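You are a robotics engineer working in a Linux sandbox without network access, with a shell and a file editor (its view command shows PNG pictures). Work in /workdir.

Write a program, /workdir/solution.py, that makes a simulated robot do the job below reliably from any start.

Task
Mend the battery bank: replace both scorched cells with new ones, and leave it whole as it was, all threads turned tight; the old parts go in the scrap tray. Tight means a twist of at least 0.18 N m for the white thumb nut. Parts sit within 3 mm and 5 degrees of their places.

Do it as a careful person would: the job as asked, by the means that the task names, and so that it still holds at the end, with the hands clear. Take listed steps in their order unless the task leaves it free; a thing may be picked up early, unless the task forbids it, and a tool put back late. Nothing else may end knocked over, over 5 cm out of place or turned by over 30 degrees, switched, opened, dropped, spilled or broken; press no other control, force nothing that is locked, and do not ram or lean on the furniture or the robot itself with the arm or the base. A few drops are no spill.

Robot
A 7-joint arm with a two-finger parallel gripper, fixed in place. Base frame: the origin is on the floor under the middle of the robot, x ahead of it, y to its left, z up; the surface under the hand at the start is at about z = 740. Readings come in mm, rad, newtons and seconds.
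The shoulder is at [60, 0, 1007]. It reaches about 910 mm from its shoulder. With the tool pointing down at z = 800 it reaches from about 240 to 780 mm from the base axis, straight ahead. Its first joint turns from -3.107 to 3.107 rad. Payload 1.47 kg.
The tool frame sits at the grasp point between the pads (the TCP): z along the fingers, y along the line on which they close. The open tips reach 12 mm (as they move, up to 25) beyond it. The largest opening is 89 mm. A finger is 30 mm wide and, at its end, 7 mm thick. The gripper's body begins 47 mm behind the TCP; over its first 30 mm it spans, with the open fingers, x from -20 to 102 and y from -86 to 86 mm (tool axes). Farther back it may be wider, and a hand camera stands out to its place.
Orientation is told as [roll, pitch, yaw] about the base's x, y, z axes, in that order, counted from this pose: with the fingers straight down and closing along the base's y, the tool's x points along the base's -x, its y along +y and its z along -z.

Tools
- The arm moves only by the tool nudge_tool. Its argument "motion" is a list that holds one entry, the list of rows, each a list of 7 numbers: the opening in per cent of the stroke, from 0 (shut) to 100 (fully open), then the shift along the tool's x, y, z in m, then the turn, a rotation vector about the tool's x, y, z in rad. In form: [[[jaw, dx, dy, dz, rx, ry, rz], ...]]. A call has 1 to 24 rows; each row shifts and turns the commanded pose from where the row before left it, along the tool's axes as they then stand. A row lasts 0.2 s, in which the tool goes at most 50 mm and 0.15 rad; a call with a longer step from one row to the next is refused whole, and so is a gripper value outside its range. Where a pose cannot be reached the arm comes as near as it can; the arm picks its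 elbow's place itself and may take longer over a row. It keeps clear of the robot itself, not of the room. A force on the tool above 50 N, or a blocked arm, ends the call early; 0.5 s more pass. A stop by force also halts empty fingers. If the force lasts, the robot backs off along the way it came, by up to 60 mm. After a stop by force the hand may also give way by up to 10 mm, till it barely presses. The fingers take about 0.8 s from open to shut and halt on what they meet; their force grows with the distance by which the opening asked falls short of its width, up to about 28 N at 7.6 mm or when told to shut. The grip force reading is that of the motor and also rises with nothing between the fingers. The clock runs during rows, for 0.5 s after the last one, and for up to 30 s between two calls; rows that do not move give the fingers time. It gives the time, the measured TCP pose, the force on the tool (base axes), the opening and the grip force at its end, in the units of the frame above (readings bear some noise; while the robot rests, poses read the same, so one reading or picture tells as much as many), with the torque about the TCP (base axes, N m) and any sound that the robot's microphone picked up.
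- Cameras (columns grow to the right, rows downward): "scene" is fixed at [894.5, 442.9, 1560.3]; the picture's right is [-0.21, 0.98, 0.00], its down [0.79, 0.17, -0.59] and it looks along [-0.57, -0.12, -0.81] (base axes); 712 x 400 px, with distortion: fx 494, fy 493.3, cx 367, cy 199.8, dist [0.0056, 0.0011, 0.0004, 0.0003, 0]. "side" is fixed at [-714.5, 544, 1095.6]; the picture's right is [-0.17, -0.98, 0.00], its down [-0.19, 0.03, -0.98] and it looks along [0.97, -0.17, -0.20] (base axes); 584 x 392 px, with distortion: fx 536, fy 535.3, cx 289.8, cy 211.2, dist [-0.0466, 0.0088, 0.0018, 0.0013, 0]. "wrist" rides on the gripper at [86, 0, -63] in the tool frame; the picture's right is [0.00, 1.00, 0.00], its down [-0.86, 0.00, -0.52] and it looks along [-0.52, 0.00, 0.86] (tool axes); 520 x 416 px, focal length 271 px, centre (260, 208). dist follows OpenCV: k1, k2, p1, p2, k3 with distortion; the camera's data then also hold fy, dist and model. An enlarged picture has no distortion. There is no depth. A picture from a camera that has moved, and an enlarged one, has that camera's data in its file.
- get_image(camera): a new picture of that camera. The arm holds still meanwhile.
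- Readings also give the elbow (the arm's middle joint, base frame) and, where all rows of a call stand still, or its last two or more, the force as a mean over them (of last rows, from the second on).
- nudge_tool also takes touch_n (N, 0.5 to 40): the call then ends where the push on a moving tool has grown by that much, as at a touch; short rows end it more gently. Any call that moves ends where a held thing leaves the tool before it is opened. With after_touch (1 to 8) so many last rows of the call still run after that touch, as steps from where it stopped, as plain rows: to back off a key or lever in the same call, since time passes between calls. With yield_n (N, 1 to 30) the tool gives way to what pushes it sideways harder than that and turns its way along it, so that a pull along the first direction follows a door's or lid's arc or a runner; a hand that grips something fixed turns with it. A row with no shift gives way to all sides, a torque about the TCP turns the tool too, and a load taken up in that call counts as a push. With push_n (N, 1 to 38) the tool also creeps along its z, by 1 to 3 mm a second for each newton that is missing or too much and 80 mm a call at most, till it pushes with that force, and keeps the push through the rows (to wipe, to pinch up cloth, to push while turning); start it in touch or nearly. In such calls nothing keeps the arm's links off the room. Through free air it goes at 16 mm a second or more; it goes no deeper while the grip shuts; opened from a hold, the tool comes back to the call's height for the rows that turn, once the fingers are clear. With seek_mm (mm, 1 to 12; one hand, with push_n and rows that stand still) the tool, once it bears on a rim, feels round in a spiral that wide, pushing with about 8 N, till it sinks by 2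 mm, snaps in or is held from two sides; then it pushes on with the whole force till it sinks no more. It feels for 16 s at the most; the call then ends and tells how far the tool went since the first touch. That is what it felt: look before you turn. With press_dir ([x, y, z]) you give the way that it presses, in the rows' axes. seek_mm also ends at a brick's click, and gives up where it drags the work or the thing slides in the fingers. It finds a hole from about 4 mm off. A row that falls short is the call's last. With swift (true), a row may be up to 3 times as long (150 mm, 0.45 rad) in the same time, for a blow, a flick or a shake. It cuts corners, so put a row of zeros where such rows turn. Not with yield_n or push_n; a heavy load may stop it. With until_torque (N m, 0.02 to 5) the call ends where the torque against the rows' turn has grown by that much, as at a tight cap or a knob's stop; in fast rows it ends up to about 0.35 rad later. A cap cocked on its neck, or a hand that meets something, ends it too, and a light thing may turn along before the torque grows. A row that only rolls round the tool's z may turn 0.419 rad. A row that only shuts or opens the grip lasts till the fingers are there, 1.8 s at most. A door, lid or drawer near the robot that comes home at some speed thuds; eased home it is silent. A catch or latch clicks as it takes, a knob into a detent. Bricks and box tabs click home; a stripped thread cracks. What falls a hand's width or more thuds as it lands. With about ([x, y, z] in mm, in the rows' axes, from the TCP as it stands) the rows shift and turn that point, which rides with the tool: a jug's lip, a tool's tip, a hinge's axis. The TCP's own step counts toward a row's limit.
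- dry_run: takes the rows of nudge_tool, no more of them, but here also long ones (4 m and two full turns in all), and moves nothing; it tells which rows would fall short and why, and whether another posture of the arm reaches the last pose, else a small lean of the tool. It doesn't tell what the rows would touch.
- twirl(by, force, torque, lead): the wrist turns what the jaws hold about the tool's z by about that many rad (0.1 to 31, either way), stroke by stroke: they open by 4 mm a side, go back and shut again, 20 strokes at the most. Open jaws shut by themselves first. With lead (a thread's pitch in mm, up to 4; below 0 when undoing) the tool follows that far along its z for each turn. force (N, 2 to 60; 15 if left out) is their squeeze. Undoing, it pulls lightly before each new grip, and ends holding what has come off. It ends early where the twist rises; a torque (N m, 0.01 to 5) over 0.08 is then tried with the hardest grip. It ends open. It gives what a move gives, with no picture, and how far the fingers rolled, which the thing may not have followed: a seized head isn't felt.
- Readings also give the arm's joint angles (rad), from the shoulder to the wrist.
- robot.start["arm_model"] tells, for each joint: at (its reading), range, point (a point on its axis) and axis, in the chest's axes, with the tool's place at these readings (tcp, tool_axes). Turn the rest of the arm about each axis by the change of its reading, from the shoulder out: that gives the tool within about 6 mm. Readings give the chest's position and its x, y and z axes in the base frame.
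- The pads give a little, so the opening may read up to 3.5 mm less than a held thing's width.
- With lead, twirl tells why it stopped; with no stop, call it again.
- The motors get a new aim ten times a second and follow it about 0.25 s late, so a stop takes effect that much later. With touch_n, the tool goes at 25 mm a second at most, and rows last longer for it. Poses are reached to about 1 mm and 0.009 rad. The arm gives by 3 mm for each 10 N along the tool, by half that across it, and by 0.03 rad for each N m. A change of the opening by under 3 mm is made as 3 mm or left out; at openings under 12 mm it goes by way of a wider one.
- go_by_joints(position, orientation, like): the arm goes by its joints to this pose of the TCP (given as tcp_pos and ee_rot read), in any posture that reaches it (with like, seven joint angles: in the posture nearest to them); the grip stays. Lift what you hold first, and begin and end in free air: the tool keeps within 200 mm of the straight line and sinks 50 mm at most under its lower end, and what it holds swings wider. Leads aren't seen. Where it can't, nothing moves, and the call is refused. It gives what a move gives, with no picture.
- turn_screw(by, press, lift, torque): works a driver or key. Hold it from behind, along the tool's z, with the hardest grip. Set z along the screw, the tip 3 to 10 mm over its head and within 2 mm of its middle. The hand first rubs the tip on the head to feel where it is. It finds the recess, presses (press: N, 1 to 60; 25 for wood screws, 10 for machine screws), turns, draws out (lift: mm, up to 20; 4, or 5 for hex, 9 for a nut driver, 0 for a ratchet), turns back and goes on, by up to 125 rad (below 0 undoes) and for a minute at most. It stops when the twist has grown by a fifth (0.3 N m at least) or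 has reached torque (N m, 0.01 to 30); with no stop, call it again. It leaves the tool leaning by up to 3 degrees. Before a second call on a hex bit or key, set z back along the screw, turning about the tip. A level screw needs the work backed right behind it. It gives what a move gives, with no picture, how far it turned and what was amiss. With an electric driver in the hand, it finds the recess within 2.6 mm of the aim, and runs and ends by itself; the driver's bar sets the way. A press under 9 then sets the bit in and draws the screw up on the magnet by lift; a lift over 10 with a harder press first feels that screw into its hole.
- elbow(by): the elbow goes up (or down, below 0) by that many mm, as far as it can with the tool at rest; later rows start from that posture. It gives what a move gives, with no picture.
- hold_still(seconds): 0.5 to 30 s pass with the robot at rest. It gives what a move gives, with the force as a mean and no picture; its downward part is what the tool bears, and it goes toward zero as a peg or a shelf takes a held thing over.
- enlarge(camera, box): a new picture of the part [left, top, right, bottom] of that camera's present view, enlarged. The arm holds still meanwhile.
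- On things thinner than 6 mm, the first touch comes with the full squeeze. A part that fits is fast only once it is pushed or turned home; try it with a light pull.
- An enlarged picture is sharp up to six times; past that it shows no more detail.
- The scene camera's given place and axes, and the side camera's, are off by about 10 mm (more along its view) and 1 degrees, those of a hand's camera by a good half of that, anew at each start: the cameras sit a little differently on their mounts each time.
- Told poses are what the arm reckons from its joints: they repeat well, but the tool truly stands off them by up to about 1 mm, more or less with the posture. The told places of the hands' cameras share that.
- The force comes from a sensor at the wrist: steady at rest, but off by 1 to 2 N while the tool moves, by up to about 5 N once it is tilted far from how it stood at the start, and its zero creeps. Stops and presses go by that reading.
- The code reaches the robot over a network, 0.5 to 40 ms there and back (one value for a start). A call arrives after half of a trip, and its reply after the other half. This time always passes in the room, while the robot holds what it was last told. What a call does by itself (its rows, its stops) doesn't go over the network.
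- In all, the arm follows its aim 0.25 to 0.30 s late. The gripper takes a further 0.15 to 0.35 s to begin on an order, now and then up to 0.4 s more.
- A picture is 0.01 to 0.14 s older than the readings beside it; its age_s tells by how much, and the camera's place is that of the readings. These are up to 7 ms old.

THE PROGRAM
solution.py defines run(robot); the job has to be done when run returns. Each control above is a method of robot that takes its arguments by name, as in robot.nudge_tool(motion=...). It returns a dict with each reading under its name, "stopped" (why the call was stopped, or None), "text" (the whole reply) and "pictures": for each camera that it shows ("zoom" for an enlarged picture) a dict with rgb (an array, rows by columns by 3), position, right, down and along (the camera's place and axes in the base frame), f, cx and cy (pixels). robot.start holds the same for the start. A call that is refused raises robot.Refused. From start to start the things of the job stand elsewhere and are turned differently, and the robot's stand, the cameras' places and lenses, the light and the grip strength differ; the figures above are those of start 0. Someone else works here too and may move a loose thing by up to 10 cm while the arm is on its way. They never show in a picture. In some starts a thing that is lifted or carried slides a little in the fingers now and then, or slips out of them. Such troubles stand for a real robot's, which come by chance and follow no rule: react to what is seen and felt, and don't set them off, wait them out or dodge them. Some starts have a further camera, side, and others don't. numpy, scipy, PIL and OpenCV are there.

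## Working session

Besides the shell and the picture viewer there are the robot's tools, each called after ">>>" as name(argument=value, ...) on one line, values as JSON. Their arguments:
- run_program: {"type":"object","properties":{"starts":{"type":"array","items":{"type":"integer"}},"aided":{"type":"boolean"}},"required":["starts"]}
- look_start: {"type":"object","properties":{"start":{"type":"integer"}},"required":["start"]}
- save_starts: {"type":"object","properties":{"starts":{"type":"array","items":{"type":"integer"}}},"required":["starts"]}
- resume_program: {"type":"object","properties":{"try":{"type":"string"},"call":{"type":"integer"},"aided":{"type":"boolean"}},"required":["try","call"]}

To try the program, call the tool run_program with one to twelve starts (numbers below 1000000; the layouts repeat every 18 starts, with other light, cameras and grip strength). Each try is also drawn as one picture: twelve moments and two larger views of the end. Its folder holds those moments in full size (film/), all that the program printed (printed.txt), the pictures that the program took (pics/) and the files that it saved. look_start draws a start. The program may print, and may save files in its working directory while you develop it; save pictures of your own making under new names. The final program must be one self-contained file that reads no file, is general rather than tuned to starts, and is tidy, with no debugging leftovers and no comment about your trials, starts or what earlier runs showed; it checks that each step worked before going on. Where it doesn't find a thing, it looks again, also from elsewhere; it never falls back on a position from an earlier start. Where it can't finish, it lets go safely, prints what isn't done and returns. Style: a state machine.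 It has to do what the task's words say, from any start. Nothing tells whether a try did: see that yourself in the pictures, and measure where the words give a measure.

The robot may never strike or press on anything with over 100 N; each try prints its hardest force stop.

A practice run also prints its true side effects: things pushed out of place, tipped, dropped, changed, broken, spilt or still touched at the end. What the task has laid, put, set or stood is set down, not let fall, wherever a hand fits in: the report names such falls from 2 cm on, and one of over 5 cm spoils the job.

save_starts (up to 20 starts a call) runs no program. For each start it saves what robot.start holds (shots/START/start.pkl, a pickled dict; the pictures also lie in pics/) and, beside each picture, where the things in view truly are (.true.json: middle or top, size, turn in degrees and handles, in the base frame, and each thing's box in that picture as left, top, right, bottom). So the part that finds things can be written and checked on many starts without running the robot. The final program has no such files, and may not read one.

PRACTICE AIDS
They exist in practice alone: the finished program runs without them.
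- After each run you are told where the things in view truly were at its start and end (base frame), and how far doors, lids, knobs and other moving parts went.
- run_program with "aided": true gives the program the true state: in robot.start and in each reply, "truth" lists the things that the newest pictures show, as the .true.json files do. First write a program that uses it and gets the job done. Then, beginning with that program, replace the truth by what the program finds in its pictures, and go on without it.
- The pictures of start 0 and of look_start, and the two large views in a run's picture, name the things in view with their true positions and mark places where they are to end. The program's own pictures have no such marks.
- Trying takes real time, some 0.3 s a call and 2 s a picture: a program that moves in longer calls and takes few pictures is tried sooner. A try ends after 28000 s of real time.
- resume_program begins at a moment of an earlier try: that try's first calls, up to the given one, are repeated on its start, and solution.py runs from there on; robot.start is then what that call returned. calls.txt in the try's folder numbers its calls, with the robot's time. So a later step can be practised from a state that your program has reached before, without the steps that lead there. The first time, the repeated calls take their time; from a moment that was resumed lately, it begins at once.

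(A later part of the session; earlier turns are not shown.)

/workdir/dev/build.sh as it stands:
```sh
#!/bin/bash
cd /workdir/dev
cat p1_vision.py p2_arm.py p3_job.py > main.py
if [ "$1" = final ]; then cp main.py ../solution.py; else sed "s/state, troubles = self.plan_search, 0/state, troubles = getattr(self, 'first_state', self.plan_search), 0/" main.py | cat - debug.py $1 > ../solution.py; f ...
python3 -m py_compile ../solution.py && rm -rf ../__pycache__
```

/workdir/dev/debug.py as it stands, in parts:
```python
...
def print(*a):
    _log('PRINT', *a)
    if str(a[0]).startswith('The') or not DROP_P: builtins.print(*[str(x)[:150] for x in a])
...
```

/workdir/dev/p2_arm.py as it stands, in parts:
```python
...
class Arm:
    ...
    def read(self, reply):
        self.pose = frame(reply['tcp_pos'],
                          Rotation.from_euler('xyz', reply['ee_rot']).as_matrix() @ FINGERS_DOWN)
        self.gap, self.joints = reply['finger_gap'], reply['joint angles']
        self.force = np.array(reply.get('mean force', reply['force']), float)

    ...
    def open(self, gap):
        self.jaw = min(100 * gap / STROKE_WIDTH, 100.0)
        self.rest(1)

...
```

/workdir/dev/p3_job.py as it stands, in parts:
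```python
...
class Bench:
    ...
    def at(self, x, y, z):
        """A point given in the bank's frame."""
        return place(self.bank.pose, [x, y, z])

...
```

>>> run_program(starts=[300,301,302,303,304,305,306,307,308,309,310,311], aided=true)

```text
start 300: the program ran to its end; ended at 1080 s after 793 calls; force stops 0; side effects: none; picture: runs/044_start300/film.png
truly, at the start (base frame, mm): blue cell middle [413.0, 434.0, 798.0], turned -45.0 degrees; blue cell middle [416.0, 205.0, 772.0], turned 98.0 degrees; blue cell middle [450.0, 397.0, 798.0], turned -45.0 degrees; blue cell middle [468.0, 379.0, 798.0], turned -45.0 degrees; blue cell middle [506.0, 448.0, 772.0], turned 142.0 degrees; blue cell middle [505.0, 342.0, 798.0], turned -45.0 degrees; orange contact lid middle [459.0, 388.0, 844.0], turned -45.0 degrees; white thumb nut middle [390.0, 457.0, 846.0], turned -45.0 degrees; white thumb nut middle [528.0, 319.0, 846.0], turned -45.0 degrees; scorched cell middle [431.0, 416.0, 798.0], turned -45.0 degrees; scorched cell middle [486.0, 361.0, 798.0], turned -45.0 degrees; scrap tray top [303.0, 544.0, 744.0], turned -45.0 degrees; battery bank case middle [459.0, 388.0, 795.0], turned -45.0 degrees; cell holder middle [614.0, 233.0, 750.0], turned -45.0 degrees; leaflet middle [628.0, 587.0, 873.0], turned -53.0 degrees; scrap tray middle [303.0, 544.0, 755.0], turned -45.0 degrees
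truly, at the end (base frame, mm): blue cell middle [411.0, 432.0, 798.0], turned -45.0 degrees; blue cell middle [486.0, 359.0, 798.0], turned 98.0 degrees; blue cell middle [448.0, 396.0, 798.0], turned -45.0 degrees; blue cell middle [467.0, 377.0, 798.0], turned -45.0 degrees; blue cell middle [430.0, 414.0, 798.0], turned -48.0 degrees; blue cell middle [504.0, 341.0, 798.0], turned -45.0 degrees; orange contact lid middle [457.0, 387.0, 844.0], turned -44.0 degrees; white thumb nut middle [388.0, 456.0, 846.0], turned -63.0 degrees; white thumb nut middle [527.0, 318.0, 846.0], turned -51.0 degrees; scorched cell middle [314.0, 504.0, 776.0], turned -45.0 degrees; scorched cell middle [299.0, 521.0, 776.0], turned -45.0 degrees; scrap tray top [303.0, 544.0, 744.0], turned -45.0 degrees; cell holder middle [614.0, 233.0, 750.0], turned -45.0 degrees; battery bank case middle [457.0, 387.0, 795.0], turned -45.0 degrees; leaflet middle [628.0, 587.0, 873.0], turned -53.0 degrees
The battery bank is mended.

start 301: the program ran to its end; ended at 779 s after 544 calls; force stops 0; side effects: none; picture: runs/044_start301/film.png
truly, at the start (base frame, mm): blue cell middle [342.0, 505.0, 798.0], turned -45.0 degrees; blue cell middle [597.0, 332.0, 772.0], turned -36.0 degrees; blue cell middle [379.0, 468.0, 798.0], turned -45.0 degrees; blue cell middle [397.0, 450.0, 798.0], turned -45.0 degrees; blue cell middle [357.0, 351.0, 772.0], turned -94.0 degrees; blue cell middle [434.0, 413.0, 798.0], turned -45.0 degrees; orange contact lid middle [388.0, 459.0, 844.0], turned -45.0 degrees; white thumb nut middle [319.0, 528.0, 846.0], turned -45.0 degrees; white thumb nut middle [458.0, 390.0, 846.0], turned -45.0 degrees; scorched cell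 middle [361.0, 486.0, 798.0], turned -45.0 degrees; scorched cell middle [416.0, 431.0, 798.0], turned -45.0 degrees; scrap tray top [233.0, 614.0, 744.0], turned -45.0 degrees; cell holder middle [544.0, 303.0, 750.0], turned -45.0 degrees; battery bank case middle [388.0, 459.0, 795.0], turned -45.0 degrees
truly, at the end (base frame, mm): blue cell middle [341.0, 504.0, 798.0], turned -45.0 degrees; blue cell middle [359.0, 485.0, 798.0], turned -35.0 degrees; blue cell middle [378.0, 467.0, 798.0], turned -45.0 degrees; blue cell middle [396.0, 449.0, 798.0], turned -45.0 degrees; blue cell middle [414.0, 431.0, 798.0], turned -94.0 degrees; blue cell middle [433.0, 412.0, 798.0], turned -45.0 degrees; orange contact lid middle [387.0, 459.0, 844.0], turned -45.0 degrees; white thumb nut middle [318.0, 527.0, 846.0], turned -94.0 degrees; white thumb nut middle [456.0, 389.0, 846.0], turned -86.0 degrees; scorched cell middle [245.0, 575.0, 776.0], turned -45.0 degrees; scorched cell middle [228.0, 592.0, 776.0], turned -45.0 degrees; scrap tray top [233.0, 614.0, 744.0], turned -45.0 degrees; cell holder middle [544.0, 303.0, 750.0], turned -45.0 degrees; battery bank case middle [387.0, 458.0, 795.0], turned -45.0 degrees
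The battery bank is mended.

start 302: the program ran to its end; ended at 855 s after 576 calls; force stops 0; side effects: none; picture: runs/044_start302/film.png
truly, at the start (base frame, mm): blue cell middle [413.0, 576.0, 798.0], turned -45.0 degrees; blue cell middle [610.0, 465.0, 772.0], turned 135.0 degrees; blue cell middle [450.0, 539.0, 798.0], turned -45.0 degrees; blue cell middle [468.0, 520.0, 798.0], turned -45.0 degrees; blue cell middle [682.0, 327.0, 772.0], turned 85.0 degrees; blue cell middle [505.0, 484.0, 798.0], turned -45.0 degrees; orange contact lid middle [459.0, 530.0, 844.0], turned -45.0 degrees; white thumb nut middle [390.0, 599.0, 846.0], turned -45.0 degrees; white thumb nut middle [528.0, 460.0, 846.0], turned -45.0 degrees; scorched cell middle [431.0, 557.0, 798.0], turned -45.0 degrees; scorched cell middle [486.0, 502.0, 798.0], turned -45.0 degrees; scrap tray top [303.0, 685.0, 744.0], turned -45.0 degrees
truly, at the end (base frame, mm): blue cell middle [412.0, 575.0, 798.0], turned -44.0 degrees; blue cell middle [431.0, 557.0, 798.0], turned 59.0 degrees; blue cell middle [449.0, 539.0, 798.0], turned -44.0 degrees; blue cell middle [468.0, 520.0, 798.0], turned -44.0 degrees; blue cell middle [487.0, 503.0, 798.0], turned 25.0 degrees; blue cell middle [505.0, 484.0, 798.0], turned -44.0 degrees; orange contact lid middle [460.0, 529.0, 844.0], turned -44.0 degrees; white thumb nut middle [389.0, 598.0, 846.0], turned -88.0 degrees; white thumb nut middle [529.0, 461.0, 846.0], turned -76.0 degrees; scorched cell middle [314.0, 647.0, 776.0], turned -44.0 degrees; scorched cell middle [298.0, 663.0, 776.0], turned -44.0 degrees; scrap tray top [303.0, 685.0, 744.0], turned -45.0 degrees; cell holder middle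 [614.0, 374.0, 750.0], turned -45.0 degrees; battery bank case middle [459.0, 530.0, 795.0], turned -44.0 degrees; leaflet middle [676.0, 633.0, 873.0], turned -58.0 degrees
The battery bank is mended.

start 303: the program ran to its end; ended at 806 s after 565 calls; force stops 0; side effects: none; picture: runs/044_start303/film.png
truly, at the start (base frame, mm): blue cell middle [307.0, 540.0, 798.0], turned -45.0 degrees; blue cell middle [233.0, 408.0, 772.0], turned -62.0 degrees; blue cell middle [344.0, 503.0, 798.0], turned -45.0 degrees; blue cell middle [362.0, 485.0, 798.0], turned -45.0 degrees; blue cell middle [553.0, 469.0, 772.0], turned 64.0 degrees; blue cell middle [399.0, 448.0, 798.0], turned -45.0 degrees; orange contact lid middle [353.0, 494.0, 844.0], turned -45.0 degrees; white thumb nut middle [284.0, 564.0, 846.0], turned -45.0 degrees; white thumb nut middle [422.0, 425.0, 846.0], turned -45.0 degrees; scorched cell middle [325.0, 522.0, 798.0], turned -45.0 degrees; scorched cell middle [380.0, 467.0, 798.0], turned -45.0 degrees; scrap tray top [197.0, 650.0, 744.0], turned -45.0 degrees; battery bank case middle [353.0, 494.0, 795.0], turned -45.0 degrees; scrap tray middle [197.0, 650.0, 755.0], turned -45.0 degrees
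truly, at the end (base frame, mm): blue cell middle [306.0, 540.0, 798.0], turned -45.0 degrees; blue cell middle [325.0, 521.0, 798.0], turned -62.0 degrees; blue cell middle [343.0, 503.0, 798.0], turned -45.0 degrees; blue cell middle [362.0, 485.0, 798.0], turned -45.0 degrees; blue cell middle [381.0, 466.0, 798.0], turned 64.0 degrees; blue cell middle [399.0, 448.0, 798.0], turned -45.0 degrees; orange contact lid middle [353.0, 495.0, 844.0], turned -45.0 degrees; white thumb nut middle [283.0, 563.0, 846.0], turned -80.0 degrees; white thumb nut middle [422.0, 425.0, 846.0], turned -76.0 degrees; scorched cell middle [209.0, 610.0, 776.0], turned -45.0 degrees; scorched cell middle [193.0, 627.0, 776.0], turned -45.0 degrees; scrap tray top [197.0, 650.0, 744.0], turned -45.0 degrees; cell holder middle [508.0, 339.0, 750.0], turned -45.0 degrees; battery bank case middle [352.0, 494.0, 795.0], turned -45.0 degrees
The battery bank is mended.

start 304: the program ran to its end; ended at 912 s after 651 calls; force stops 0; side effects: none; picture: runs/044_start304/film.png
truly, at the start (base frame, mm): blue cell middle [378.0, 470.0, 798.0], turned -45.0 degrees; blue cell middle [278.0, 344.0, 772.0], turned -86.0 degrees; blue cell middle [414.0, 433.0, 798.0], turned -45.0 degrees; blue cell middle [433.0, 414.0, 798.0], turned -45.0 degrees; blue cell middle [609.0, 129.0, 772.0], turned 130.0 degrees; blue cell middle [470.0, 378.0, 798.0], turned -45.0 degrees; orange contact lid middle [424.0, 424.0, 844.0], turned -45.0 degrees; white thumb nut middle [354.0, 493.0, 846.0], turned -45.0 degrees; white thumb nut middle [493.0, 354.0, 846.0], turned -45.0 degrees; scorched cell middle [396.0, 451.0, 798.0], turned -45.0 degrees; scorched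 cell middle [451.0, 396.0, 798.0], turned -45.0 degrees; scrap tray top [268.0, 579.0, 744.0], turned -45.0 degrees; cell holder middle [579.0, 268.0, 750.0], turned -45.0 degrees; battery bank case middle [424.0, 424.0, 795.0], turned -45.0 degrees
truly, at the end (base frame, mm): blue cell middle [375.0, 467.0, 798.0], turned -44.0 degrees; blue cell middle [395.0, 450.0, 798.0], turned -85.0 degrees; blue cell middle [413.0, 431.0, 798.0], turned -44.0 degrees; blue cell middle [432.0, 413.0, 798.0], turned -44.0 degrees; blue cell middle [451.0, 395.0, 798.0], turned 129.0 degrees; blue cell middle [469.0, 378.0, 798.0], turned -44.0 degrees; orange contact lid middle [423.0, 423.0, 844.0], turned -44.0 degrees; white thumb nut middle [352.0, 490.0, 846.0], turned -4.0 degrees; white thumb nut middle [493.0, 355.0, 846.0], turned -122.0 degrees; scorched cell middle [279.0, 539.0, 776.0], turned -44.0 degrees; scorched cell middle [263.0, 556.0, 776.0], turned -44.0 degrees; scrap tray top [268.0, 579.0, 744.0], turned -45.0 degrees; cell holder middle [579.0, 268.0, 750.0], turned -45.0 degrees; battery bank case middle [422.0, 422.0, 795.0], turned -44.0 degrees; leaflet middle [580.0, 573.0, 873.0], turned -41.0 degrees
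The battery bank is mended.

start 305: the program ran to its end; ended at 951 s after 667 calls; force stops 0; side effects: none; picture: runs/044_start305/film.png
truly, at the start (base frame, mm): blue cell middle [699.0, 115.0, 798.0], turned -90.0 degrees; blue cell middle [632.0, -196.0, 772.0], turned 148.0 degrees; blue cell middle [699.0, 63.0, 798.0], turned -90.0 degrees; blue cell middle [699.0, 37.0, 798.0], turned -90.0 degrees; blue cell middle [874.0, 94.0, 772.0], turned 99.0 degrees; blue cell middle [699.0, -15.0, 798.0], turned -90.0 degrees; orange contact lid middle [699.0, 50.0, 844.0], turned -90.0 degrees; white thumb nut middle [699.0, 148.0, 846.0], turned -90.0 degrees; white thumb nut middle [699.0, -48.0, 846.0], turned -90.0 degrees; scorched cell middle [699.0, 89.0, 798.0], turned -90.0 degrees; scorched cell middle [699.0, 11.0, 798.0], turned -90.0 degrees; scrap tray top [699.0, 270.0, 744.0], turned -90.0 degrees; white patch lead middle [579.0, 463.0, 742.0]; white plug middle [558.0, 565.0, 746.0], turned -180.0 degrees; white plug middle [600.0, 565.0, 746.0], turned 0.0 degrees; yellow patch lead middle [689.0, 463.0, 742.0]
truly, at the end (base frame, mm): blue cell middle [698.0, 115.0, 798.0], turned -90.0 degrees; blue cell middle [698.0, 11.0, 798.0], turned 147.0 degrees; blue cell middle [698.0, 63.0, 798.0], turned -90.0 degrees; blue cell middle [698.0, 37.0, 798.0], turned -90.0 degrees; blue cell middle [698.0, 89.0, 798.0], turned 69.0 degrees; blue cell middle [698.0, -15.0, 798.0], turned -90.0 degrees; orange contact lid middle [698.0, 50.0, 844.0], turned -90.0 degrees; white thumb nut middle [698.0, 148.0, 846.0], turned -134.0 degrees; white thumb nut middle [698.0, -48.0, 846.0], turned 144.0 degrees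; scorched cell middle [679.0, 234.0, 776.0], turned -90.0 degrees; scorched cell middle [679.0, 258.0, 776.0], turned -90.0 degrees; scrap tray top [699.0, 270.0, 744.0], turned -90.0 degrees; cell holder middle [699.0, -170.0, 750.0], turned -90.0 degrees; battery bank case middle [698.0, 50.0, 795.0], turned -90.0 degrees; leaflet middle [1020.0, 29.0, 873.0], turned -96.0 degrees
The battery bank is mended.

start 306: the program ran to its end; ended at 900 s after 645 calls; force stops 0; side effects: none; picture: runs/044_start306/film.png
truly, at the start (base frame, mm): blue cell middle [378.0, 470.0, 798.0], turned -45.0 degrees; blue cell middle [566.0, 353.0, 772.0], turned 104.0 degrees; blue cell middle [414.0, 433.0, 798.0], turned -45.0 degrees; blue cell middle [433.0, 414.0, 798.0], turned -45.0 degrees; blue cell middle [622.0, 177.0, 772.0], turned 6.0 degrees; blue cell middle [470.0, 378.0, 798.0], turned -45.0 degrees; orange contact lid middle [424.0, 424.0, 844.0], turned -45.0 degrees; white thumb nut middle [354.0, 493.0, 846.0], turned -45.0 degrees; white thumb nut middle [493.0, 354.0, 846.0], turned -45.0 degrees; scorched cell middle [396.0, 451.0, 798.0], turned -45.0 degrees; scorched cell middle [451.0, 396.0, 798.0], turned -45.0 degrees; scrap tray top [268.0, 579.0, 744.0], turned -45.0 degrees; battery bank case middle [424.0, 424.0, 795.0], turned -45.0 degrees; scrap tray middle [268.0, 579.0, 755.0], turned -45.0 degrees
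truly, at the end (base frame, mm): blue cell middle [376.0, 468.0, 798.0], turned -45.0 degrees; blue cell middle [395.0, 449.0, 798.0], turned 103.0 degrees; blue cell middle [413.0, 432.0, 798.0], turned -45.0 degrees; blue cell middle [431.0, 413.0, 798.0], turned -45.0 degrees; blue cell middle [450.0, 394.0, 798.0], turned 6.0 degrees; blue cell middle [468.0, 376.0, 798.0], turned -45.0 degrees; orange contact lid middle [422.0, 422.0, 844.0], turned -45.0 degrees; white thumb nut middle [353.0, 492.0, 846.0], turned -62.0 degrees; white thumb nut middle [491.0, 353.0, 846.0], turned -70.0 degrees; scorched cell middle [279.0, 540.0, 776.0], turned -45.0 degrees; scorched cell middle [263.0, 556.0, 776.0], turned -45.0 degrees; scrap tray top [268.0, 579.0, 744.0], turned -45.0 degrees; cell holder middle [579.0, 268.0, 750.0], turned -45.0 degrees; battery bank case middle [422.0, 422.0, 795.0], turned -45.0 degrees; leaflet middle [645.0, 570.0, 873.0], turned -55.0 degrees
The battery bank is mended.

start 307: the program ran to its end; ended at 755 s after 550 calls; force stops 0; side effects: none; picture: runs/044_start307/film.png
truly, at the start (base frame, mm): blue cell middle [448.0, 399.0, 798.0], turned -45.0 degrees; blue cell middle [619.0, 270.0, 772.0], turned 28.0 degrees; blue cell middle [485.0, 362.0, 798.0], turned -45.0 degrees; blue cell middle [503.0, 344.0, 798.0], turned -45.0 degrees; blue cell middle [524.0, 443.0, 772.0], turned -27.0 degrees; blue cell middle [540.0, 307.0, 798.0], turned -45.0 degrees; orange contact lid middle [494.0, 353.0, 844.0], turned -45.0 degrees; white thumb nut middle [425.0, 422.0, 846.0], turned -45.0 degrees; white thumb nut middle [564.0, 284.0, 846.0], turned -45.0 degrees; scorched cell middle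 [467.0, 380.0, 798.0], turned -45.0 degrees; scorched cell middle [522.0, 325.0, 798.0], turned -45.0 degrees; scrap tray top [339.0, 508.0, 744.0], turned -45.0 degrees; battery bank case middle [494.0, 353.0, 795.0], turned -45.0 degrees; cell holder middle [650.0, 197.0, 750.0], turned -45.0 degrees; scrap tray middle [339.0, 508.0, 755.0], turned -45.0 degrees; leaflet middle [641.0, 571.0, 873.0], turned -45.0 degrees
truly, at the end (base frame, mm): blue cell middle [446.0, 397.0, 798.0], turned -44.0 degrees; blue cell middle [520.0, 325.0, 798.0], turned 29.0 degrees; blue cell middle [483.0, 361.0, 798.0], turned -44.0 degrees; blue cell middle [502.0, 342.0, 798.0], turned -44.0 degrees; blue cell middle [465.0, 379.0, 798.0], turned -27.0 degrees; blue cell middle [539.0, 306.0, 798.0], turned -44.0 degrees; orange contact lid middle [492.0, 352.0, 844.0], turned -44.0 degrees; white thumb nut middle [422.0, 420.0, 846.0], turned -82.0 degrees; white thumb nut middle [562.0, 283.0, 846.0], turned -57.0 degrees; scorched cell middle [350.0, 470.0, 776.0], turned -45.0 degrees; scorched cell middle [335.0, 485.0, 776.0], turned -44.0 degrees; scrap tray top [339.0, 508.0, 744.0], turned -45.0 degrees; cell holder middle [650.0, 197.0, 750.0], turned -45.0 degrees; battery bank case middle [492.0, 352.0, 795.0], turned -44.0 degrees; leaflet middle [641.0, 571.0, 873.0], turned -45.0 degrees
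The battery bank is mended.

start 308: the program ran to its end; ended at 3804 s after 3213 calls; force stops 0; side effects: none; picture: runs/044_start308/film.png
truly, at the start (base frame, mm): blue cell middle [307.0, 470.0, 798.0], turned -45.0 degrees; blue cell middle [441.0, 460.0, 772.0], turned -27.0 degrees; blue cell middle [344.0, 433.0, 798.0], turned -45.0 degrees; blue cell middle [362.0, 414.0, 798.0], turned -45.0 degrees; blue cell middle [614.0, 330.0, 772.0], turned 178.0 degrees; blue cell middle [399.0, 378.0, 798.0], turned -45.0 degrees; orange contact lid middle [353.0, 424.0, 844.0], turned -45.0 degrees; white thumb nut middle [284.0, 493.0, 846.0], turned -45.0 degrees; white thumb nut middle [422.0, 354.0, 846.0], turned -45.0 degrees; scorched cell middle [325.0, 451.0, 798.0], turned -45.0 degrees; scorched cell middle [380.0, 396.0, 798.0], turned -45.0 degrees; scrap tray top [197.0, 579.0, 744.0], turned -45.0 degrees; cell holder middle [508.0, 268.0, 750.0], turned -45.0 degrees; battery bank case middle [353.0, 424.0, 795.0], turned -45.0 degrees; leaflet middle [491.0, 622.0, 873.0], turned -50.0 degrees
truly, at the end (base frame, mm): blue cell middle [306.0, 468.0, 798.0], turned -45.0 degrees; blue cell middle [380.0, 395.0, 798.0], turned -27.0 degrees; blue cell middle [343.0, 432.0, 798.0], turned -44.0 degrees; blue cell middle [361.0, 413.0, 798.0], turned -44.0 degrees; blue cell middle [324.0, 450.0, 798.0], turned 169.0 degrees; blue cell middle [398.0, 377.0, 798.0], turned -44.0 degrees; orange contact lid middle [223.0, 303.0, 753.0], turned -45.0 degrees; white thumb nut middle [23.0, 160.0, 55.0], turned 135.0 degrees; white thumb nut middle [400.0, 258.0, 747.0], turned -44.0 degrees; scorched cell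 middle [209.0, 539.0, 776.0], turned -44.0 degrees; scorched cell middle [192.0, 556.0, 776.0], turned -45.0 degrees; scrap tray top [197.0, 579.0, 744.0], turned -45.0 degrees; cell holder middle [508.0, 268.0, 750.0], turned -45.0 degrees; battery bank case middle [352.0, 422.0, 795.0], turned -45.0 degrees
The job is not finished: lid not on (1), nuts not tightened (2).

start 309: the program ran to its end; ended at 836 s after 584 calls; force stops 0; side effects: none; picture: runs/044_start309/film.png
truly, at the start (base frame, mm): blue cell middle [749.0, 65.0, 798.0], turned -90.0 degrees; blue cell middle [647.0, -63.0, 772.0], turned 144.0 degrees; blue cell middle [749.0, 13.0, 798.0], turned -90.0 degrees; blue cell middle [749.0, -13.0, 798.0], turned -90.0 degrees; blue cell middle [873.0, -163.0, 772.0], turned 129.0 degrees; blue cell middle [749.0, -65.0, 798.0], turned -90.0 degrees; orange contact lid middle [749.0, 0.0, 844.0], turned -90.0 degrees; white thumb nut middle [749.0, 98.0, 846.0], turned -90.0 degrees; white thumb nut middle [749.0, -98.0, 846.0], turned -90.0 degrees; scorched cell middle [749.0, 39.0, 798.0], turned -90.0 degrees; scorched cell middle [749.0, -39.0, 798.0], turned -90.0 degrees; scrap tray top [749.0, 220.0, 744.0], turned -90.0 degrees
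truly, at the end (base frame, mm): blue cell middle [748.0, 65.0, 798.0], turned -90.0 degrees; blue cell middle [748.0, -40.0, 798.0], turned 144.0 degrees; blue cell middle [748.0, 13.0, 798.0], turned -90.0 degrees; blue cell middle [748.0, -13.0, 798.0], turned -90.0 degrees; blue cell middle [748.0, 39.0, 798.0], turned 157.0 degrees; blue cell middle [748.0, -65.0, 798.0], turned -90.0 degrees; orange contact lid middle [748.0, 0.0, 844.0], turned -90.0 degrees; white thumb nut middle [748.0, 98.0, 846.0], turned -117.0 degrees; white thumb nut middle [748.0, -98.0, 846.0], turned -100.0 degrees; scorched cell middle [730.0, 207.0, 776.0], turned -90.0 degrees; scorched cell middle [729.0, 185.0, 776.0], turned -90.0 degrees; scrap tray top [749.0, 220.0, 744.0], turned -90.0 degrees; cell holder middle [749.0, -220.0, 750.0], turned -90.0 degrees; battery bank case middle [748.0, 0.0, 795.0], turned -90.0 degrees
The battery bank is mended.

start 310: the program ran to its end; ended at 782 s after 560 calls; force stops 0; side effects: none; picture: runs/044_start310/film.png
truly, at the start (base frame, mm): blue cell middle [342.0, 505.0, 798.0], turned -45.0 degrees; blue cell middle [588.0, 178.0, 772.0], turned 42.0 degrees; blue cell middle [379.0, 468.0, 798.0], turned -45.0 degrees; blue cell middle [397.0, 450.0, 798.0], turned -45.0 degrees; blue cell middle [634.0, 266.0, 772.0], turned -26.0 degrees; blue cell middle [434.0, 413.0, 798.0], turned -45.0 degrees; orange contact lid middle [388.0, 459.0, 844.0], turned -45.0 degrees; white thumb nut middle [319.0, 528.0, 846.0], turned -45.0 degrees; white thumb nut middle [458.0, 390.0, 846.0], turned -45.0 degrees; scorched cell middle [361.0, 486.0, 798.0], turned -45.0 degrees; scorched cell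 middle [416.0, 431.0, 798.0], turned -45.0 degrees; scrap tray top [278.0, 619.0, 744.0], turned -137.0 degrees; battery bank case middle [388.0, 459.0, 795.0], turned -45.0 degrees
truly, at the end (base frame, mm): blue cell middle [340.0, 504.0, 798.0], turned -45.0 degrees; blue cell middle [414.0, 431.0, 798.0], turned 42.0 degrees; blue cell middle [377.0, 467.0, 798.0], turned -45.0 degrees; blue cell middle [396.0, 449.0, 798.0], turned -45.0 degrees; blue cell middle [359.0, 485.0, 798.0], turned -26.0 degrees; blue cell middle [433.0, 412.0, 798.0], turned -45.0 degrees; orange contact lid middle [386.0, 459.0, 844.0], turned -45.0 degrees; white thumb nut middle [317.0, 527.0, 846.0], turned -83.0 degrees; white thumb nut middle [456.0, 389.0, 846.0], turned -72.0 degrees; scorched cell middle [267.0, 578.0, 776.0], turned -45.0 degrees; scorched cell middle [243.0, 603.0, 776.0], turned -44.0 degrees; scrap tray top [278.0, 619.0, 744.0], turned -137.0 degrees; cell holder middle [544.0, 303.0, 750.0], turned -45.0 degrees; battery bank case middle [387.0, 458.0, 795.0], turned -45.0 degrees; leaflet middle [575.0, 657.0, 873.0], turned -47.0 degrees
The battery bank is mended.

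start 311: the program ran to its end; ended at 835 s after 599 calls; force stops 0; side effects: none; picture: runs/044_start311/film.png
truly, at the start (base frame, mm): blue cell middle [342.0, 576.0, 798.0], turned -45.0 degrees; blue cell middle [683.0, 466.0, 772.0], turned 179.0 degrees; blue cell middle [379.0, 539.0, 798.0], turned -45.0 degrees; blue cell middle [397.0, 520.0, 798.0], turned -45.0 degrees; blue cell middle [590.0, 502.0, 772.0], turned -173.0 degrees; blue cell middle [434.0, 484.0, 798.0], turned -45.0 degrees; orange contact lid middle [388.0, 530.0, 844.0], turned -45.0 degrees; white thumb nut middle [319.0, 599.0, 846.0], turned -45.0 degrees; white thumb nut middle [458.0, 460.0, 846.0], turned -45.0 degrees; scorched cell middle [361.0, 557.0, 798.0], turned -45.0 degrees; scorched cell middle [416.0, 502.0, 798.0], turned -45.0 degrees; scrap tray top [233.0, 685.0, 744.0], turned -45.0 degrees; scrap tray middle [233.0, 685.0, 755.0], turned -45.0 degrees; battery bank case middle [388.0, 530.0, 795.0], turned -45.0 degrees
truly, at the end (base frame, mm): blue cell middle [342.0, 576.0, 798.0], turned -45.0 degrees; blue cell middle [360.0, 557.0, 798.0], turned 134.0 degrees; blue cell middle [379.0, 539.0, 798.0], turned -45.0 degrees; blue cell middle [397.0, 520.0, 798.0], turned -45.0 degrees; blue cell middle [415.0, 502.0, 798.0], turned 157.0 degrees; blue cell middle [434.0, 483.0, 798.0], turned -45.0 degrees; orange contact lid middle [387.0, 530.0, 844.0], turned -45.0 degrees; white thumb nut middle [319.0, 599.0, 846.0], turned -94.0 degrees; white thumb nut middle [457.0, 460.0, 846.0], turned -81.0 degrees; scorched cell middle [242.0, 646.0, 776.0], turned -45.0 degrees; scorched cell middle [227.0, 663.0,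 776.0], turned -45.0 degrees; scrap tray top [233.0, 685.0, 744.0], turned -45.0 degrees; battery bank case middle [388.0, 529.0, 795.0], turned -45.0 degrees; cell holder middle [544.0, 374.0, 750.0], turned -45.0 degrees; scrap tray middle [233.0, 685.0, 755.0], turned -45.0 degrees
The battery bank is mended.
```

```bash
cd /workdir/dev; ./build.sh final; python3 sum.py $(cd ../runs; ls -d 044_*) | cut -c1-170; cd ../runs; grep -n -B12 -A8 "INJECT\|left the tool" 044_start308/log.txt | cut -c1-200 | head -70
```

```text
== 044_start300
INJECT drop thumb nut from [-98.0,-72.0,134.0] row 1 of 4
PRINT fit_cell: the new cell slipped out of the fingers
    #372 T new[69,-94,9]t90y79
    #576 T nut[19,-67,7]t180y148
PRINT fit_nut: the thumb nut is not where it was
PRINT The battery bank is mended.
== 044_start301
PRINT The battery bank is mended.
== 044_start302
PRINT The battery bank is mended.
== 044_start303
INJECT drop thumb nut from [-97.0,-72.0,50.0] row 3 of 6
PRINT The battery bank is mended.
== 044_start304
INJECT drop thumb nut from [-97.0,-0.0,113.0] row 0 of 4
PRINT undo_nut: the thumb nut slipped out of the fingers
PRINT The battery bank is mended.
== 044_start305
INJECT drop thumb nut from [99.0,-1.0,125.0] row 0 of 1
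    #217 T nut[89,7,112]t90y52
PRINT fit_nut: the thumb nut is not where it was
PRINT The battery bank is mended.
== 044_start306
INJECT drop thumb nut from [-151.0,-104.0,50.0] row 0 of 3
    #366 T nut[-124,-113,7]t180y16
PRINT fit_nut: the thumb nut is not where it was
PRINT The battery bank is mended.
== 044_start307
PRINT The battery bank is mended.
== 044_start308
INJECT drop thumb nut from [-97.0,-72.0,140.0] row 2 of 5
    #165 T nut[52,-189,7]t180y74
    #437 T nut[-50,-417,-684]t23y179! | B nutNone
PRINT recover: not found: thumb nut
   (x10)
PRINT The job is not finished: lid not on (1), nuts not tightened (2).
== 044_start309
PRINT The battery bank is mended.
== 044_start310
INJECT drop thumb nut from [-150.0,-83.0,92.0] row 4 of 5
PRINT The battery bank is mended.
== 044_start311
PRINT The battery bank is mended.
166-  #153 t200 n1  p[-97.2,-1.9,134.2] q3 0.6 q7 -1.73 F[0.0,-0.4,-0.5] Mz0.01 gap39.7  
167-  #154 t201 n1  p[-97.2,-1.9,134.2] q3 0.6 q7 -1.73 F[0.0,-0.5,-0.6] Mz0.00 gap39.7  
168-  #155 t202 n1  p[-97.1,-2.0,133.1] q3 0.6 q7 -1.73 F[0.2,-0.2,-0.4] Mz0.01 gap39.7  
169-  #156 t203 n1  p[-97.2,-2.1,133.0] q3 0.6 q7 -1.72 F[0.0,-0.9,-0.4] Mz0.00 gap25.2  
170-  #157 t205 n5 touch_n=3.0 p[-97.1,-2.2,140.2] q3 0.6 q7 -1.73 F[-0.4,-0.4,-0.3] Mz0.00 gap25.2  
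171-  #158 t206 n4 touch_n=6.0 p[-97.5,-1.9,152.7] q3 0.6 q7 -1.74 F[-0.5,-0.1,-0.7] Mz0.01 gap25.2  
172- FIT#159 refine_held thumb nut q0.68 at[-97.4,-1.8,124.7] tilt0.0 d[0.1,0.2,0.0] ERR[-0.8,0.2,0.1] ttilt 0 m0.10
173- FIT#159 refine_held thumb nut q0.67 at[-97.5,-1.9,124.9] tilt0.0 d[0.0,0.1,0.2] ERR[-0.9,0.2,0.3] ttilt 0 m0.10
174-park #159 t206
175-set_down #159 t206
176-  #160 t207 n1  p[-97.9,-2.6,167.8] q3 0.6 q7 -1.75 F[-0.3,0.3,-0.9] Mz0.00 gap25.2  
177-  #161 t208 n4  p[-97.4,-71.7,167.6] q3 0.6 q7 -1.79 F[-0.2,-0.1,-0.5] Mz0.01 gap25.2  
178:INJECT drop thumb nut from [-97.0,-72.0,140.0] row 2 of 5
179-  #162 t210 n5  p[-97.6,-71.3,77.6] q3 0.6 q7 -1.66 F[0.2,0.0,-0.2] Mz0.01 gap28.4  heard: thud
180-  #163 t211 n1  p[-98.0,-71.5,77.4] q3 0.6 q7 -1.66 F[0.1,-0.1,-0.3] Mz0.01 gap0.0  
181:PRINT undo_nut: a move was stopped: the held thing left the tool
182-recover #163 t211
183-  #164 t212 n1  p[-97.6,-72.7,77.6] q3 0.6 q7 -1.66 F[0.1,-0.2,0.0] Mz0.01 gap13.9  
184-  #165 t215 n12 touch_n=8.0 p[-97.3,-71.7,122.9] q3 0.6 q7 -1.73 F[-0.2,-0.1,0.0] Mz0.00 gap13.9  
185-survey #165 t215
186-  #166 t220 n18  p[-108.0,-32.0,313.0] q3 0.7 q7 0.46 F[-1.7,0.5,0.7] Mz-0.13 gap13.9  
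187-  #167 t220 n1  p[-109.5,-30.4,311.7] q3 0.7 q7 0.47 F[-2.0,-0.5,0.2] Mz-0.08 gap13.9  
188-  #168 t222 ngo_by_joints position=[253.8, 480.0, 1051.6] orientation=[-0.007000000000000117, 0.54, -2.3559999999999994] like=[1.1870613771725098, 0.0, 0.0, 2.215, 0.0, 0.7, 0.39953140932680764] p
189-  #169 t224 n1  p[-109.0,-30.4,311.3] q3 0.1 q7 0.68 F[-1.7,-0.5,0.1] Mz-0.07 gap88.7  
--
459-  #357 t478 n1  p[39.6,-0.2,146.2] q3 0.6 q7 -1.34 F[-0.1,0.0,-0.6] Mz0.01 gap31.9  
460-  #358 t480 n7  p[252.0,117.3,144.1] q3 0.5 q7 -1.65 F[0.0,-0.3,-0.2] Mz0.02 gap31.9  
461-  #359 t481 n1  p[251.2,118.2,120.9] q3 0.4 q7 -1.64 F[0.1,-0.3,-0.2] Mz0.01 gap31.9  
462- FIT#360 is_still_there new cell q0.83 at[251.0,117.7,0.0] tilt0.0 d[-0.3,-0.3,0.0] ERR[-0.9,0.4,0.4] ttilt 0 m0.10
463-  #361 t482 n1  p[251.3,117.6,120.3] q3 0.4 q7 -1.64 F[0.0,-0.2,-0.5] Mz0.02 gap31.9  
464-  #362 t486 n18 touch_n=4.0 p[251.4,117.8,49.4] q3 0.4 q7 -1.62 F[-0.2,-0.3,-0.2] Mz0.02 gap31.9  
465-  #363 t487 n1  p[251.5,117.8,49.4] q3 0.4 q7 -1.63 F[0.1,-0.3,-0.1] Mz0.02 gap18.3  
466-  #364 t489 n7 touch_n=6.0 p[251.3,117.8,74.7] q3 0.4 q7 -1.64 F[0.2,-0.4,-0.9] Mz0.02 gap18.3  
467-insert #364 t489
468-  #365 t490 n2  p[250.8,117.8,100.0] q3 0.4 q7 -1.64 F[-0.6,0.0,-0.8] Mz0.02 gap18.3  
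469-  #366 t493 n9  p[251.3,-72.7,98.9] q3 0.5 q7 -1.82 F[-0.1,-0.1,-1.0] Mz0.02 gap18.3  
470-  #367 t496 n14  p[-38.2,-72.6,98.8] q3 0.8 q7 -1.15 F[-0.1,-0.3,-0.6] Mz0.02 gap18.3  
471:  #368 t497 n3  p[-38.6,-72.7,146.8] q3 0.8 q7 -1.24 F[-0.2,-0.1,-0.7] Mz0.01 gap0.0 the held thing left the tool 
472:PRINT fit_cell: a move was stopped: stopped in row 3: the held thing left the tool; the commanded pose is now the measured one
473-recover #368 t497
474-  #369 t498 n1  p[-38.5,-72.8,146.8] q3 0.8 q7 -1.24 F[-0.3,-0.2,-0.4] Mz0.01 gap13.9  
475-  #370 t501 n12 touch_n=8.0 p[-38.9,-72.7,192.1] q3 0.8 q7 -1.30 F[0.1,-0.1,-0.4] Mz0.01 gap13.9  
476-survey #370 t501
477-  #371 t505 n13  p[-110.4,-30.9,311.9] q3 1.0 q7 0.22 F[-1.8,-0.2,0.2] Mz-0.08 gap13.9  
478-  #372 t505 n1  p[-110.4,-30.8,311.9] q3 1.0 q7 0.22 F[-1.6,-0.4,0.0] Mz-0.05 gap13.9  
479-  #373 t507 ngo_by_joints position=[251.7, 477.9, 1051.8] orientation=[-0.0040000000000000036, 0.5380000000000003, -2.3459999999999996] like=[1.1893162401557906, 0.0, 0.0, 2.211, 0.0, 0.7, 0.39262
480-  #374 t509 n1  p[-110.0,-30.9,312.4] q3 0.1 q7 0.67 F[-1.3,-0.2,0.2] Mz-0.04 gap88.4  
--
558-  #426 t556 n1  p[0.2,-124.8,82.1] q3 0.2 q7 -1.36 F[-0.2,0.0,-0.3] Mz0.02 gap28.1  
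559-  #427 t559 n12 touch_n=4.0 p[-0.0,-124.6,35.5] q3 0.2 q7 -1.32 F[0.2,0.0,-0.2] Mz0.02 gap28.1  
560-  #428 t561 n1  p[-0.0,-124.6,35.4] q3 0.2 q7 -1.32 F[0.0,-0.3,-0.1] Mz0.03 gap13.9  
561-  #429 t563 n7 touch_n=6.0 p[-0.5,-124.6,59.9] q3 0.2 q7 -1.34 F[0.1,0.1,-1.2] Mz0.01 gap13.9  
562-insert #429 t563
563-  #430 t564 n2  p[-0.1,-124.8,86.2] q3 0.2 q7 -1.36 F[0.3,0.5,-1.1] Mz0.01 gap13.9  
564-  #431 t565 n3  p[-0.3,-71.9,86.0] q3 0.2 q7 -1.34 F[0.2,-0.1,-1.3] Mz0.02 gap13.9  
565-  #432 t566 n5  p[-0.3,-80.1,175.9] q3 0.2 q7 -1.38 F[0.4,0.3,-1.0] Mz0.01 gap13.9  
566-  #433 t567 n1  p[-0.2,-79.9,175.6] q3 0.2 q7 -1.38 F[0.1,0.3,-1.0] Mz0.02 gap13.9  
567- FIT#434 is_still_there battery bank q0.98 at[-0.4,-0.3,0.0] tilt0.0 d[-0.4,-0.3,0.0] ERR[-0.7,0.6,-0.1] ttilt 0 dyaw 0.6 m0.00
568- FIT#435 refine_held lid q0.96 at[0.5,-79.6,140.0] tilt0.0 d[-0.0,-0.0,-0.2] ERR[-0.1,-0.4,-0.1] ttilt 0 dyaw -0.5 m0.00
569- FIT#435 refine_held lid q0.99 at[0.6,-79.5,139.6] tilt0.1 d[0.1,-0.0,-0.6] ERR[-0.0,-0.4,-0.5] ttilt 0 dyaw -0.4 m0.00
570:  #436 t569 n9  p[-0.2,-38.9,165.1] q3 0.2 q7 -1.37 F[0.1,-0.3,0.1] Mz0.01 gap0.0 the held thing left the tool heard: thud
571:PRINT close_lid: a move was stopped: stopped in row 5: the held thing left the tool; the commanded pose is now the measured one
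572-recover #436 t569
573-  #437 t570 n1  p[-0.3,-38.8,165.2] q3 0.2 q7 -1.37 F[0.1,0.3,-0.4] Mz0.02 gap13.9  heard: thud
574-survey #437 t570
575-  #438 t573 n13  p[-110.1,-30.8,312.3] q3 0.5 q7 0.57 F[-1.3,0.0,-0.1] Mz-0.06 gap13.9  
576-  #439 t574 n1  p[-109.9,-30.9,311.7] q3 0.5 q7 0.56 F[-1.4,-0.3,-0.1] Mz-0.05 gap13.9  
577-  #440 t575 ngo_by_joints position=[251.8, 477.8, 1051.6] orientation=[0.0, 0.536, -2.3439999999999994] like=[1.1890636645004928, 0.0, 0.0, 2.215, 0.0, 0.7, 0.3914710109106996] p[-110.4,-31.1,312.
578-  #441 t577 n1  p[-110.1,-30.8,311.4] q3 0.1 q7 0.67 F[-1.3,-0.2,0.1] Mz-0.04 gap88.4  
579- FIT#443 is_still_there battery bank q0.95 at[0.4,0.5,0.0] tilt0.0 d[0.4,0.5,0.0] ERR[-0.3,1.1,-0.1] ttilt 0 dyaw 0.6 m0.00
```

View /workdir/runs/044_start308/film.png

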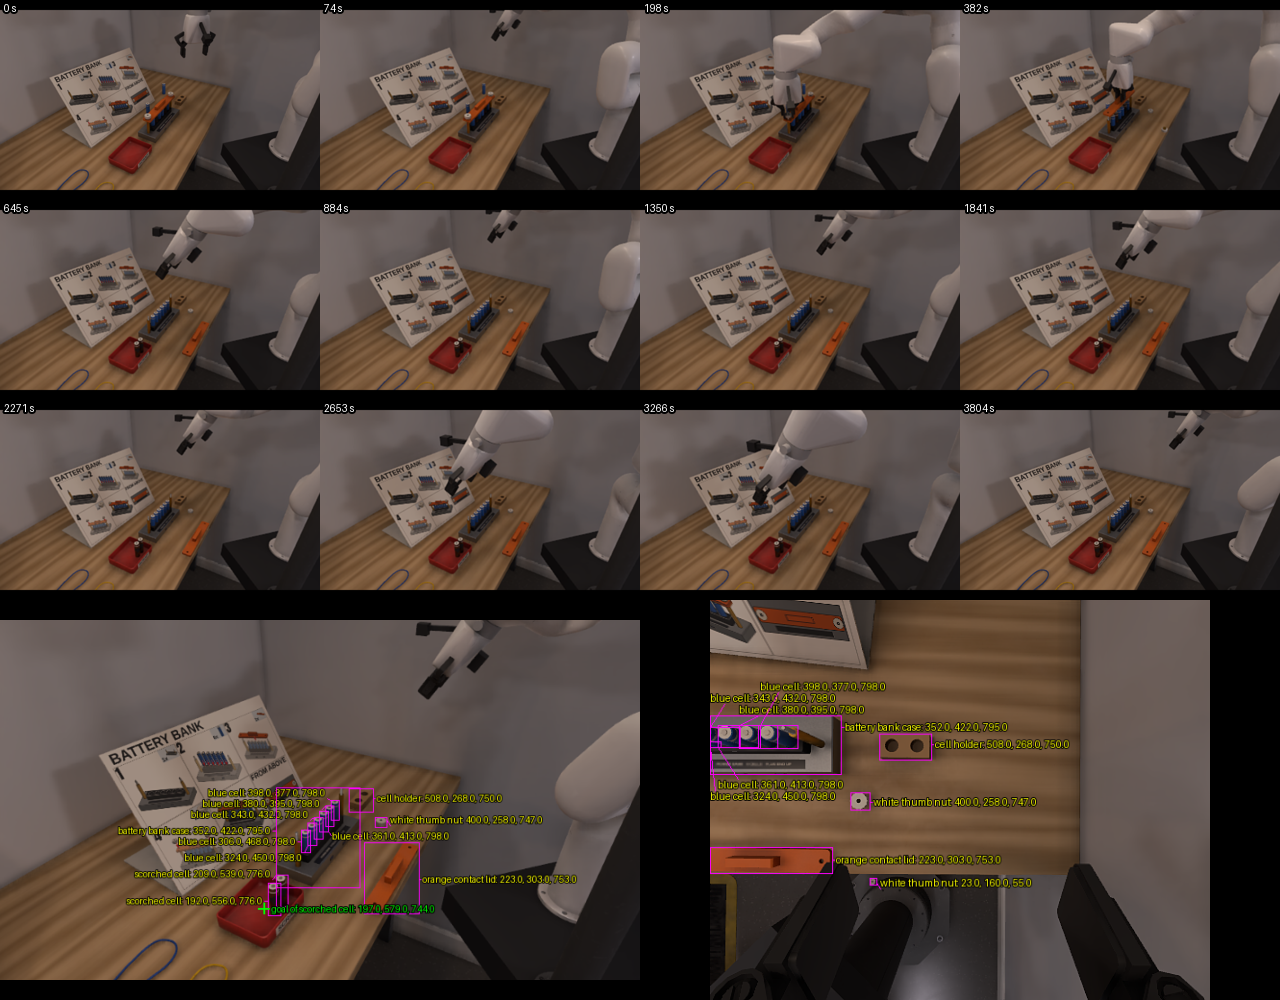

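```bash
cd /workdir/runs; python3 - <<'E'
import glob,re,collections
cnt=collections.Counter()
for f in sorted(glob.glob('044*/log.txt')):
    L=open(f).read().split('\n'); name=None; h=None
    for i,l in enumerate(L):
        if l.startswith('pick'): name=' '.join(l.split()[3:])
        if l.startswith('insert'): cnt[name]+=1
        m=re.search(r'refine_held .*? q\S+ at\[(\S+),(\S+),(\S+)\].*ERR(\S+)',l)
        if m: h=(m[1],m[2],m[3])
        if l.startswith('  #'):
            t=int(re.search(r' t(\d+)',l)[1])
            if 'push_n' in l:
                k='seek' if 'seek_mm' in l else 'press'; cnt[name,k]+=1
                nx=next((re.search(r'at(\[\S+\]) (tilt\S+)',x).groups() for x in L[i:i+3] if 'refine_held' in x),None)
                print(f[9:12],name,k,h,'dur',t-t0,'after',nx,re.search(r'F\[\S+',l)[0])
            t0=t
print(cnt)
E
grep -l -i "crack" 044*/log.txt; grep -h "n4  p.*Mz0\.[1-9]" 044*/log.txt | grep -o "Mz[0-9.]*" | sort | uniq -c
```

```text
300 new cell press ('-39.1', '-0.1', '41.0') dur 3 after ('[-39.3,0.4,41.3]', 'tilt0.2') F[-1.9,-2.7,7.4]
300 new cell seek ('-39.3', '0.5', '40.8') dur 17 after ('[-39.2,-1.3,41.4]', 'tilt1.0') F[2.0,-4.7,6.4]
300 thumb nut press ('97.9', '0.5', '109.4') dur 2 after ('[98.1,-0.8,104.9]', 'tilt0.2') F[-2.3,-1.8,4.8]
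302 new cell press ('-39.1', '0.1', '44.9') dur 3 after ('[-39.2,0.5,25.8]', 'tilt0.1') F[-3.1,-3.9,8.5]
302 thumb nut press ('-98.0', '0.0', '108.1') dur 2 after ('[-97.6,-0.7,104.5]', 'tilt0.0') F[-2.6,-6.4,8.5]
302 thumb nut press ('98.5', '-0.2', '108.3') dur 2 after ('[98.9,-0.6,104.6]', 'tilt0.1') F[-3.6,-5.0,8.1]
303 thumb nut press ('-98.4', '0.9', '110.3') dur 3 after ('[-96.9,-0.7,104.5]', 'tilt0.1') F[-1.3,-6.1,7.2]
304 thumb nut press ('98.4', '1.0', '109.4') dur 2 after ('[98.6,0.2,104.5]', 'tilt0.3') F[-2.5,-3.2,8.6]
305 thumb nut press ('-98.2', '0.5', '109.1') dur 3 after ('[-96.6,-0.4,104.5]', 'tilt0.2') F[-2.9,-2.6,6.9]
305 thumb nut press ('98.4', '0.1', '109.0') dur 2 after ('[98.7,-0.4,104.8]', 'tilt0.1') F[-5.2,-0.3,7.8]
307 thumb nut press ('-97.8', '1.2', '109.9') dur 2 after ('[-97.0,-0.1,104.7]', 'tilt0.2') F[-4.0,-4.6,8.7]
307 thumb nut press ('98.5', '-0.1', '109.0') dur 3 after ('[98.8,-0.6,104.7]', 'tilt0.2') F[-5.5,-3.9,9.3]
309 new cell press ('-39.3', '0.5', '44.1') dur 3 after ('[-39.3,0.5,26.0]', 'tilt0.1') F[-4.3,-0.2,7.7]
309 thumb nut press ('97.7', '0.3', '109.2') dur 3 after ('[99.2,-0.0,104.5]', 'tilt0.2') F[-2.4,-1.4,8.1]
310 thumb nut press ('98.4', '0.2', '109.1') dur 2 after ('[99.8,0.1,104.6]', 'tilt0.1') F[-2.4,-5.7,7.4]
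311 new cell press ('-39.2', '0.3', '46.7') dur 3 after ('[-39.7,0.5,26.0]', 'tilt0.1') F[-1.6,-3.5,8.0]
311 thumb nut press ('-98.5', '0.7', '110.0') dur 2 after ('[-96.5,0.0,104.5]', 'tilt0.1') F[1.2,-2.5,4.2]
311 thumb nut press ('98.5', '1.2', '108.9') dur 3 after ('[98.7,0.4,104.9]', 'tilt0.2') F[-1.6,-4.6,7.3]
Counter({'new cell': 26, 'thumb nut': 24, ('thumb nut', 'press'): 13, 'lid': 12, ('new cell', 'press'): 4, ('new cell', 'seek'): 1})
      1 Mz0.12
      1 Mz0.18
      1 Mz0.20
      1 Mz0.22
      1 Mz0.24
      2 Mz0.28
      2 Mz0.30
      1 Mz0.32
      1 Mz0.33
      1 Mz0.34
      2 Mz0.35
      2 Mz0.36
      1 Mz0.38
      2 Mz0.39
      2 Mz0.40
      1 Mz0.44
```

```bash
cd /workdir/runs; for t in 0.22 0.3; do echo "until_torque=$t: calls $(grep -h "until_torque=$t " 044*/log.txt | wc -l), stopped by torque $(grep -h "until_torque=$t " 044*/log.txt | grep -c 'torque grew')"; done
cd /workdir/dev; ./build.sh final; diff solution_038_final.bak ../solution.py; awk 'length>120' ../solution.py | wc -l; grep -n "truth\|open(\|pickle" ../solution.py | grep -v "arm.open\|def open"; md5sum ../solution.py
```

```text
until_torque=0.22: calls 22, stopped by torque 22
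until_torque=0.3: calls 22, stopped by torque 22
569,571c569,571
<     def seek(self, radius, force=8.0):
<         """Feel round on a rim until the held thing sinks in."""
<         self.send([[self.jaw, 0, 0, 0, 0, 0, 0]] * 3, push_n=force, seek_mm=radius)
---
>     def press(self, force=8.0, **options):
>         """Bear steadily on the held thing, so that it sinks in if it can."""
>         self.send([[self.jaw, 0, 0, 0, 0, 0, 0]] * 10, push_n=force, **options)
1126,1128c1126,1129
<             across = [self.grip_on(thing, width, yaw + flip, lean * side, share * length * side)
<                       for share in (0, 0.17, -0.17, 0.34, -0.34) for lean in leans if share >= 0 or lean < HALF_LEAN
<                       for flip, side in ((0, 1), (np.pi, -1))]
---
>             offsets = [*(length * share for share in (0, 0.17, -0.17, 0.34, -0.34)), 8, -8, 11, -11]
>             across = [self.grip_on(thing, width, yaw + flip, lean * side, offset * side)
>                       for offset in offsets for lean in leans for flip, side in ((0, 1), (np.pi, -1))
>                       if (offset >= 0 or lean < HALF_LEAN) and (abs(offset) < length / 2 or abs(lean) < 0.4)]
1293,1298c1294,1297
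<             if rest + SEAT_PLAY < height < entry - 4:
<                 self.arm.feel(-UP * (height + 2), 8.0, step=2.0)
<                 height = self.height_over(seat_index)
<             if height > rest + SEAT_PLAY:
<                 self.arm.seek(3 + attempt)
<                 height = self.height_over(seat_index)
---
>             for feeling_round in ({}, {'seek_mm': 3 + attempt}):
>                 if height > rest + SEAT_PLAY:
>                     self.arm.press(**feeling_round)
>                     height = self.height_over(seat_index)
1590c1589
<         """Put the load into the nearest free seat; if it hangs askew, set it aside instead.
---
>         """Put a nut on its own stud, or another load into the nearest free seat.
1592c1591,1592
<         It begins to mate at `entry` above its seat and comes to rest at `rest` above it.
---
>         It begins to mate at `entry` above its seat and comes to rest at `rest` above it. If it
>         hangs askew, it is set aside instead.
1595c1595,1596
<         seat = min(self.free_seats(thing), key=lambda seat: apart(seat, thing.pose))
---
>         home = self.seats(thing)[self.nuts.index(thing)] if thing in self.nuts else thing.pose
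>         seat = min(self.free_seats(thing), key=lambda seat: apart(seat, home))
0
cc2b2bff3411802ad043212697c9d239  ../solution.py
```

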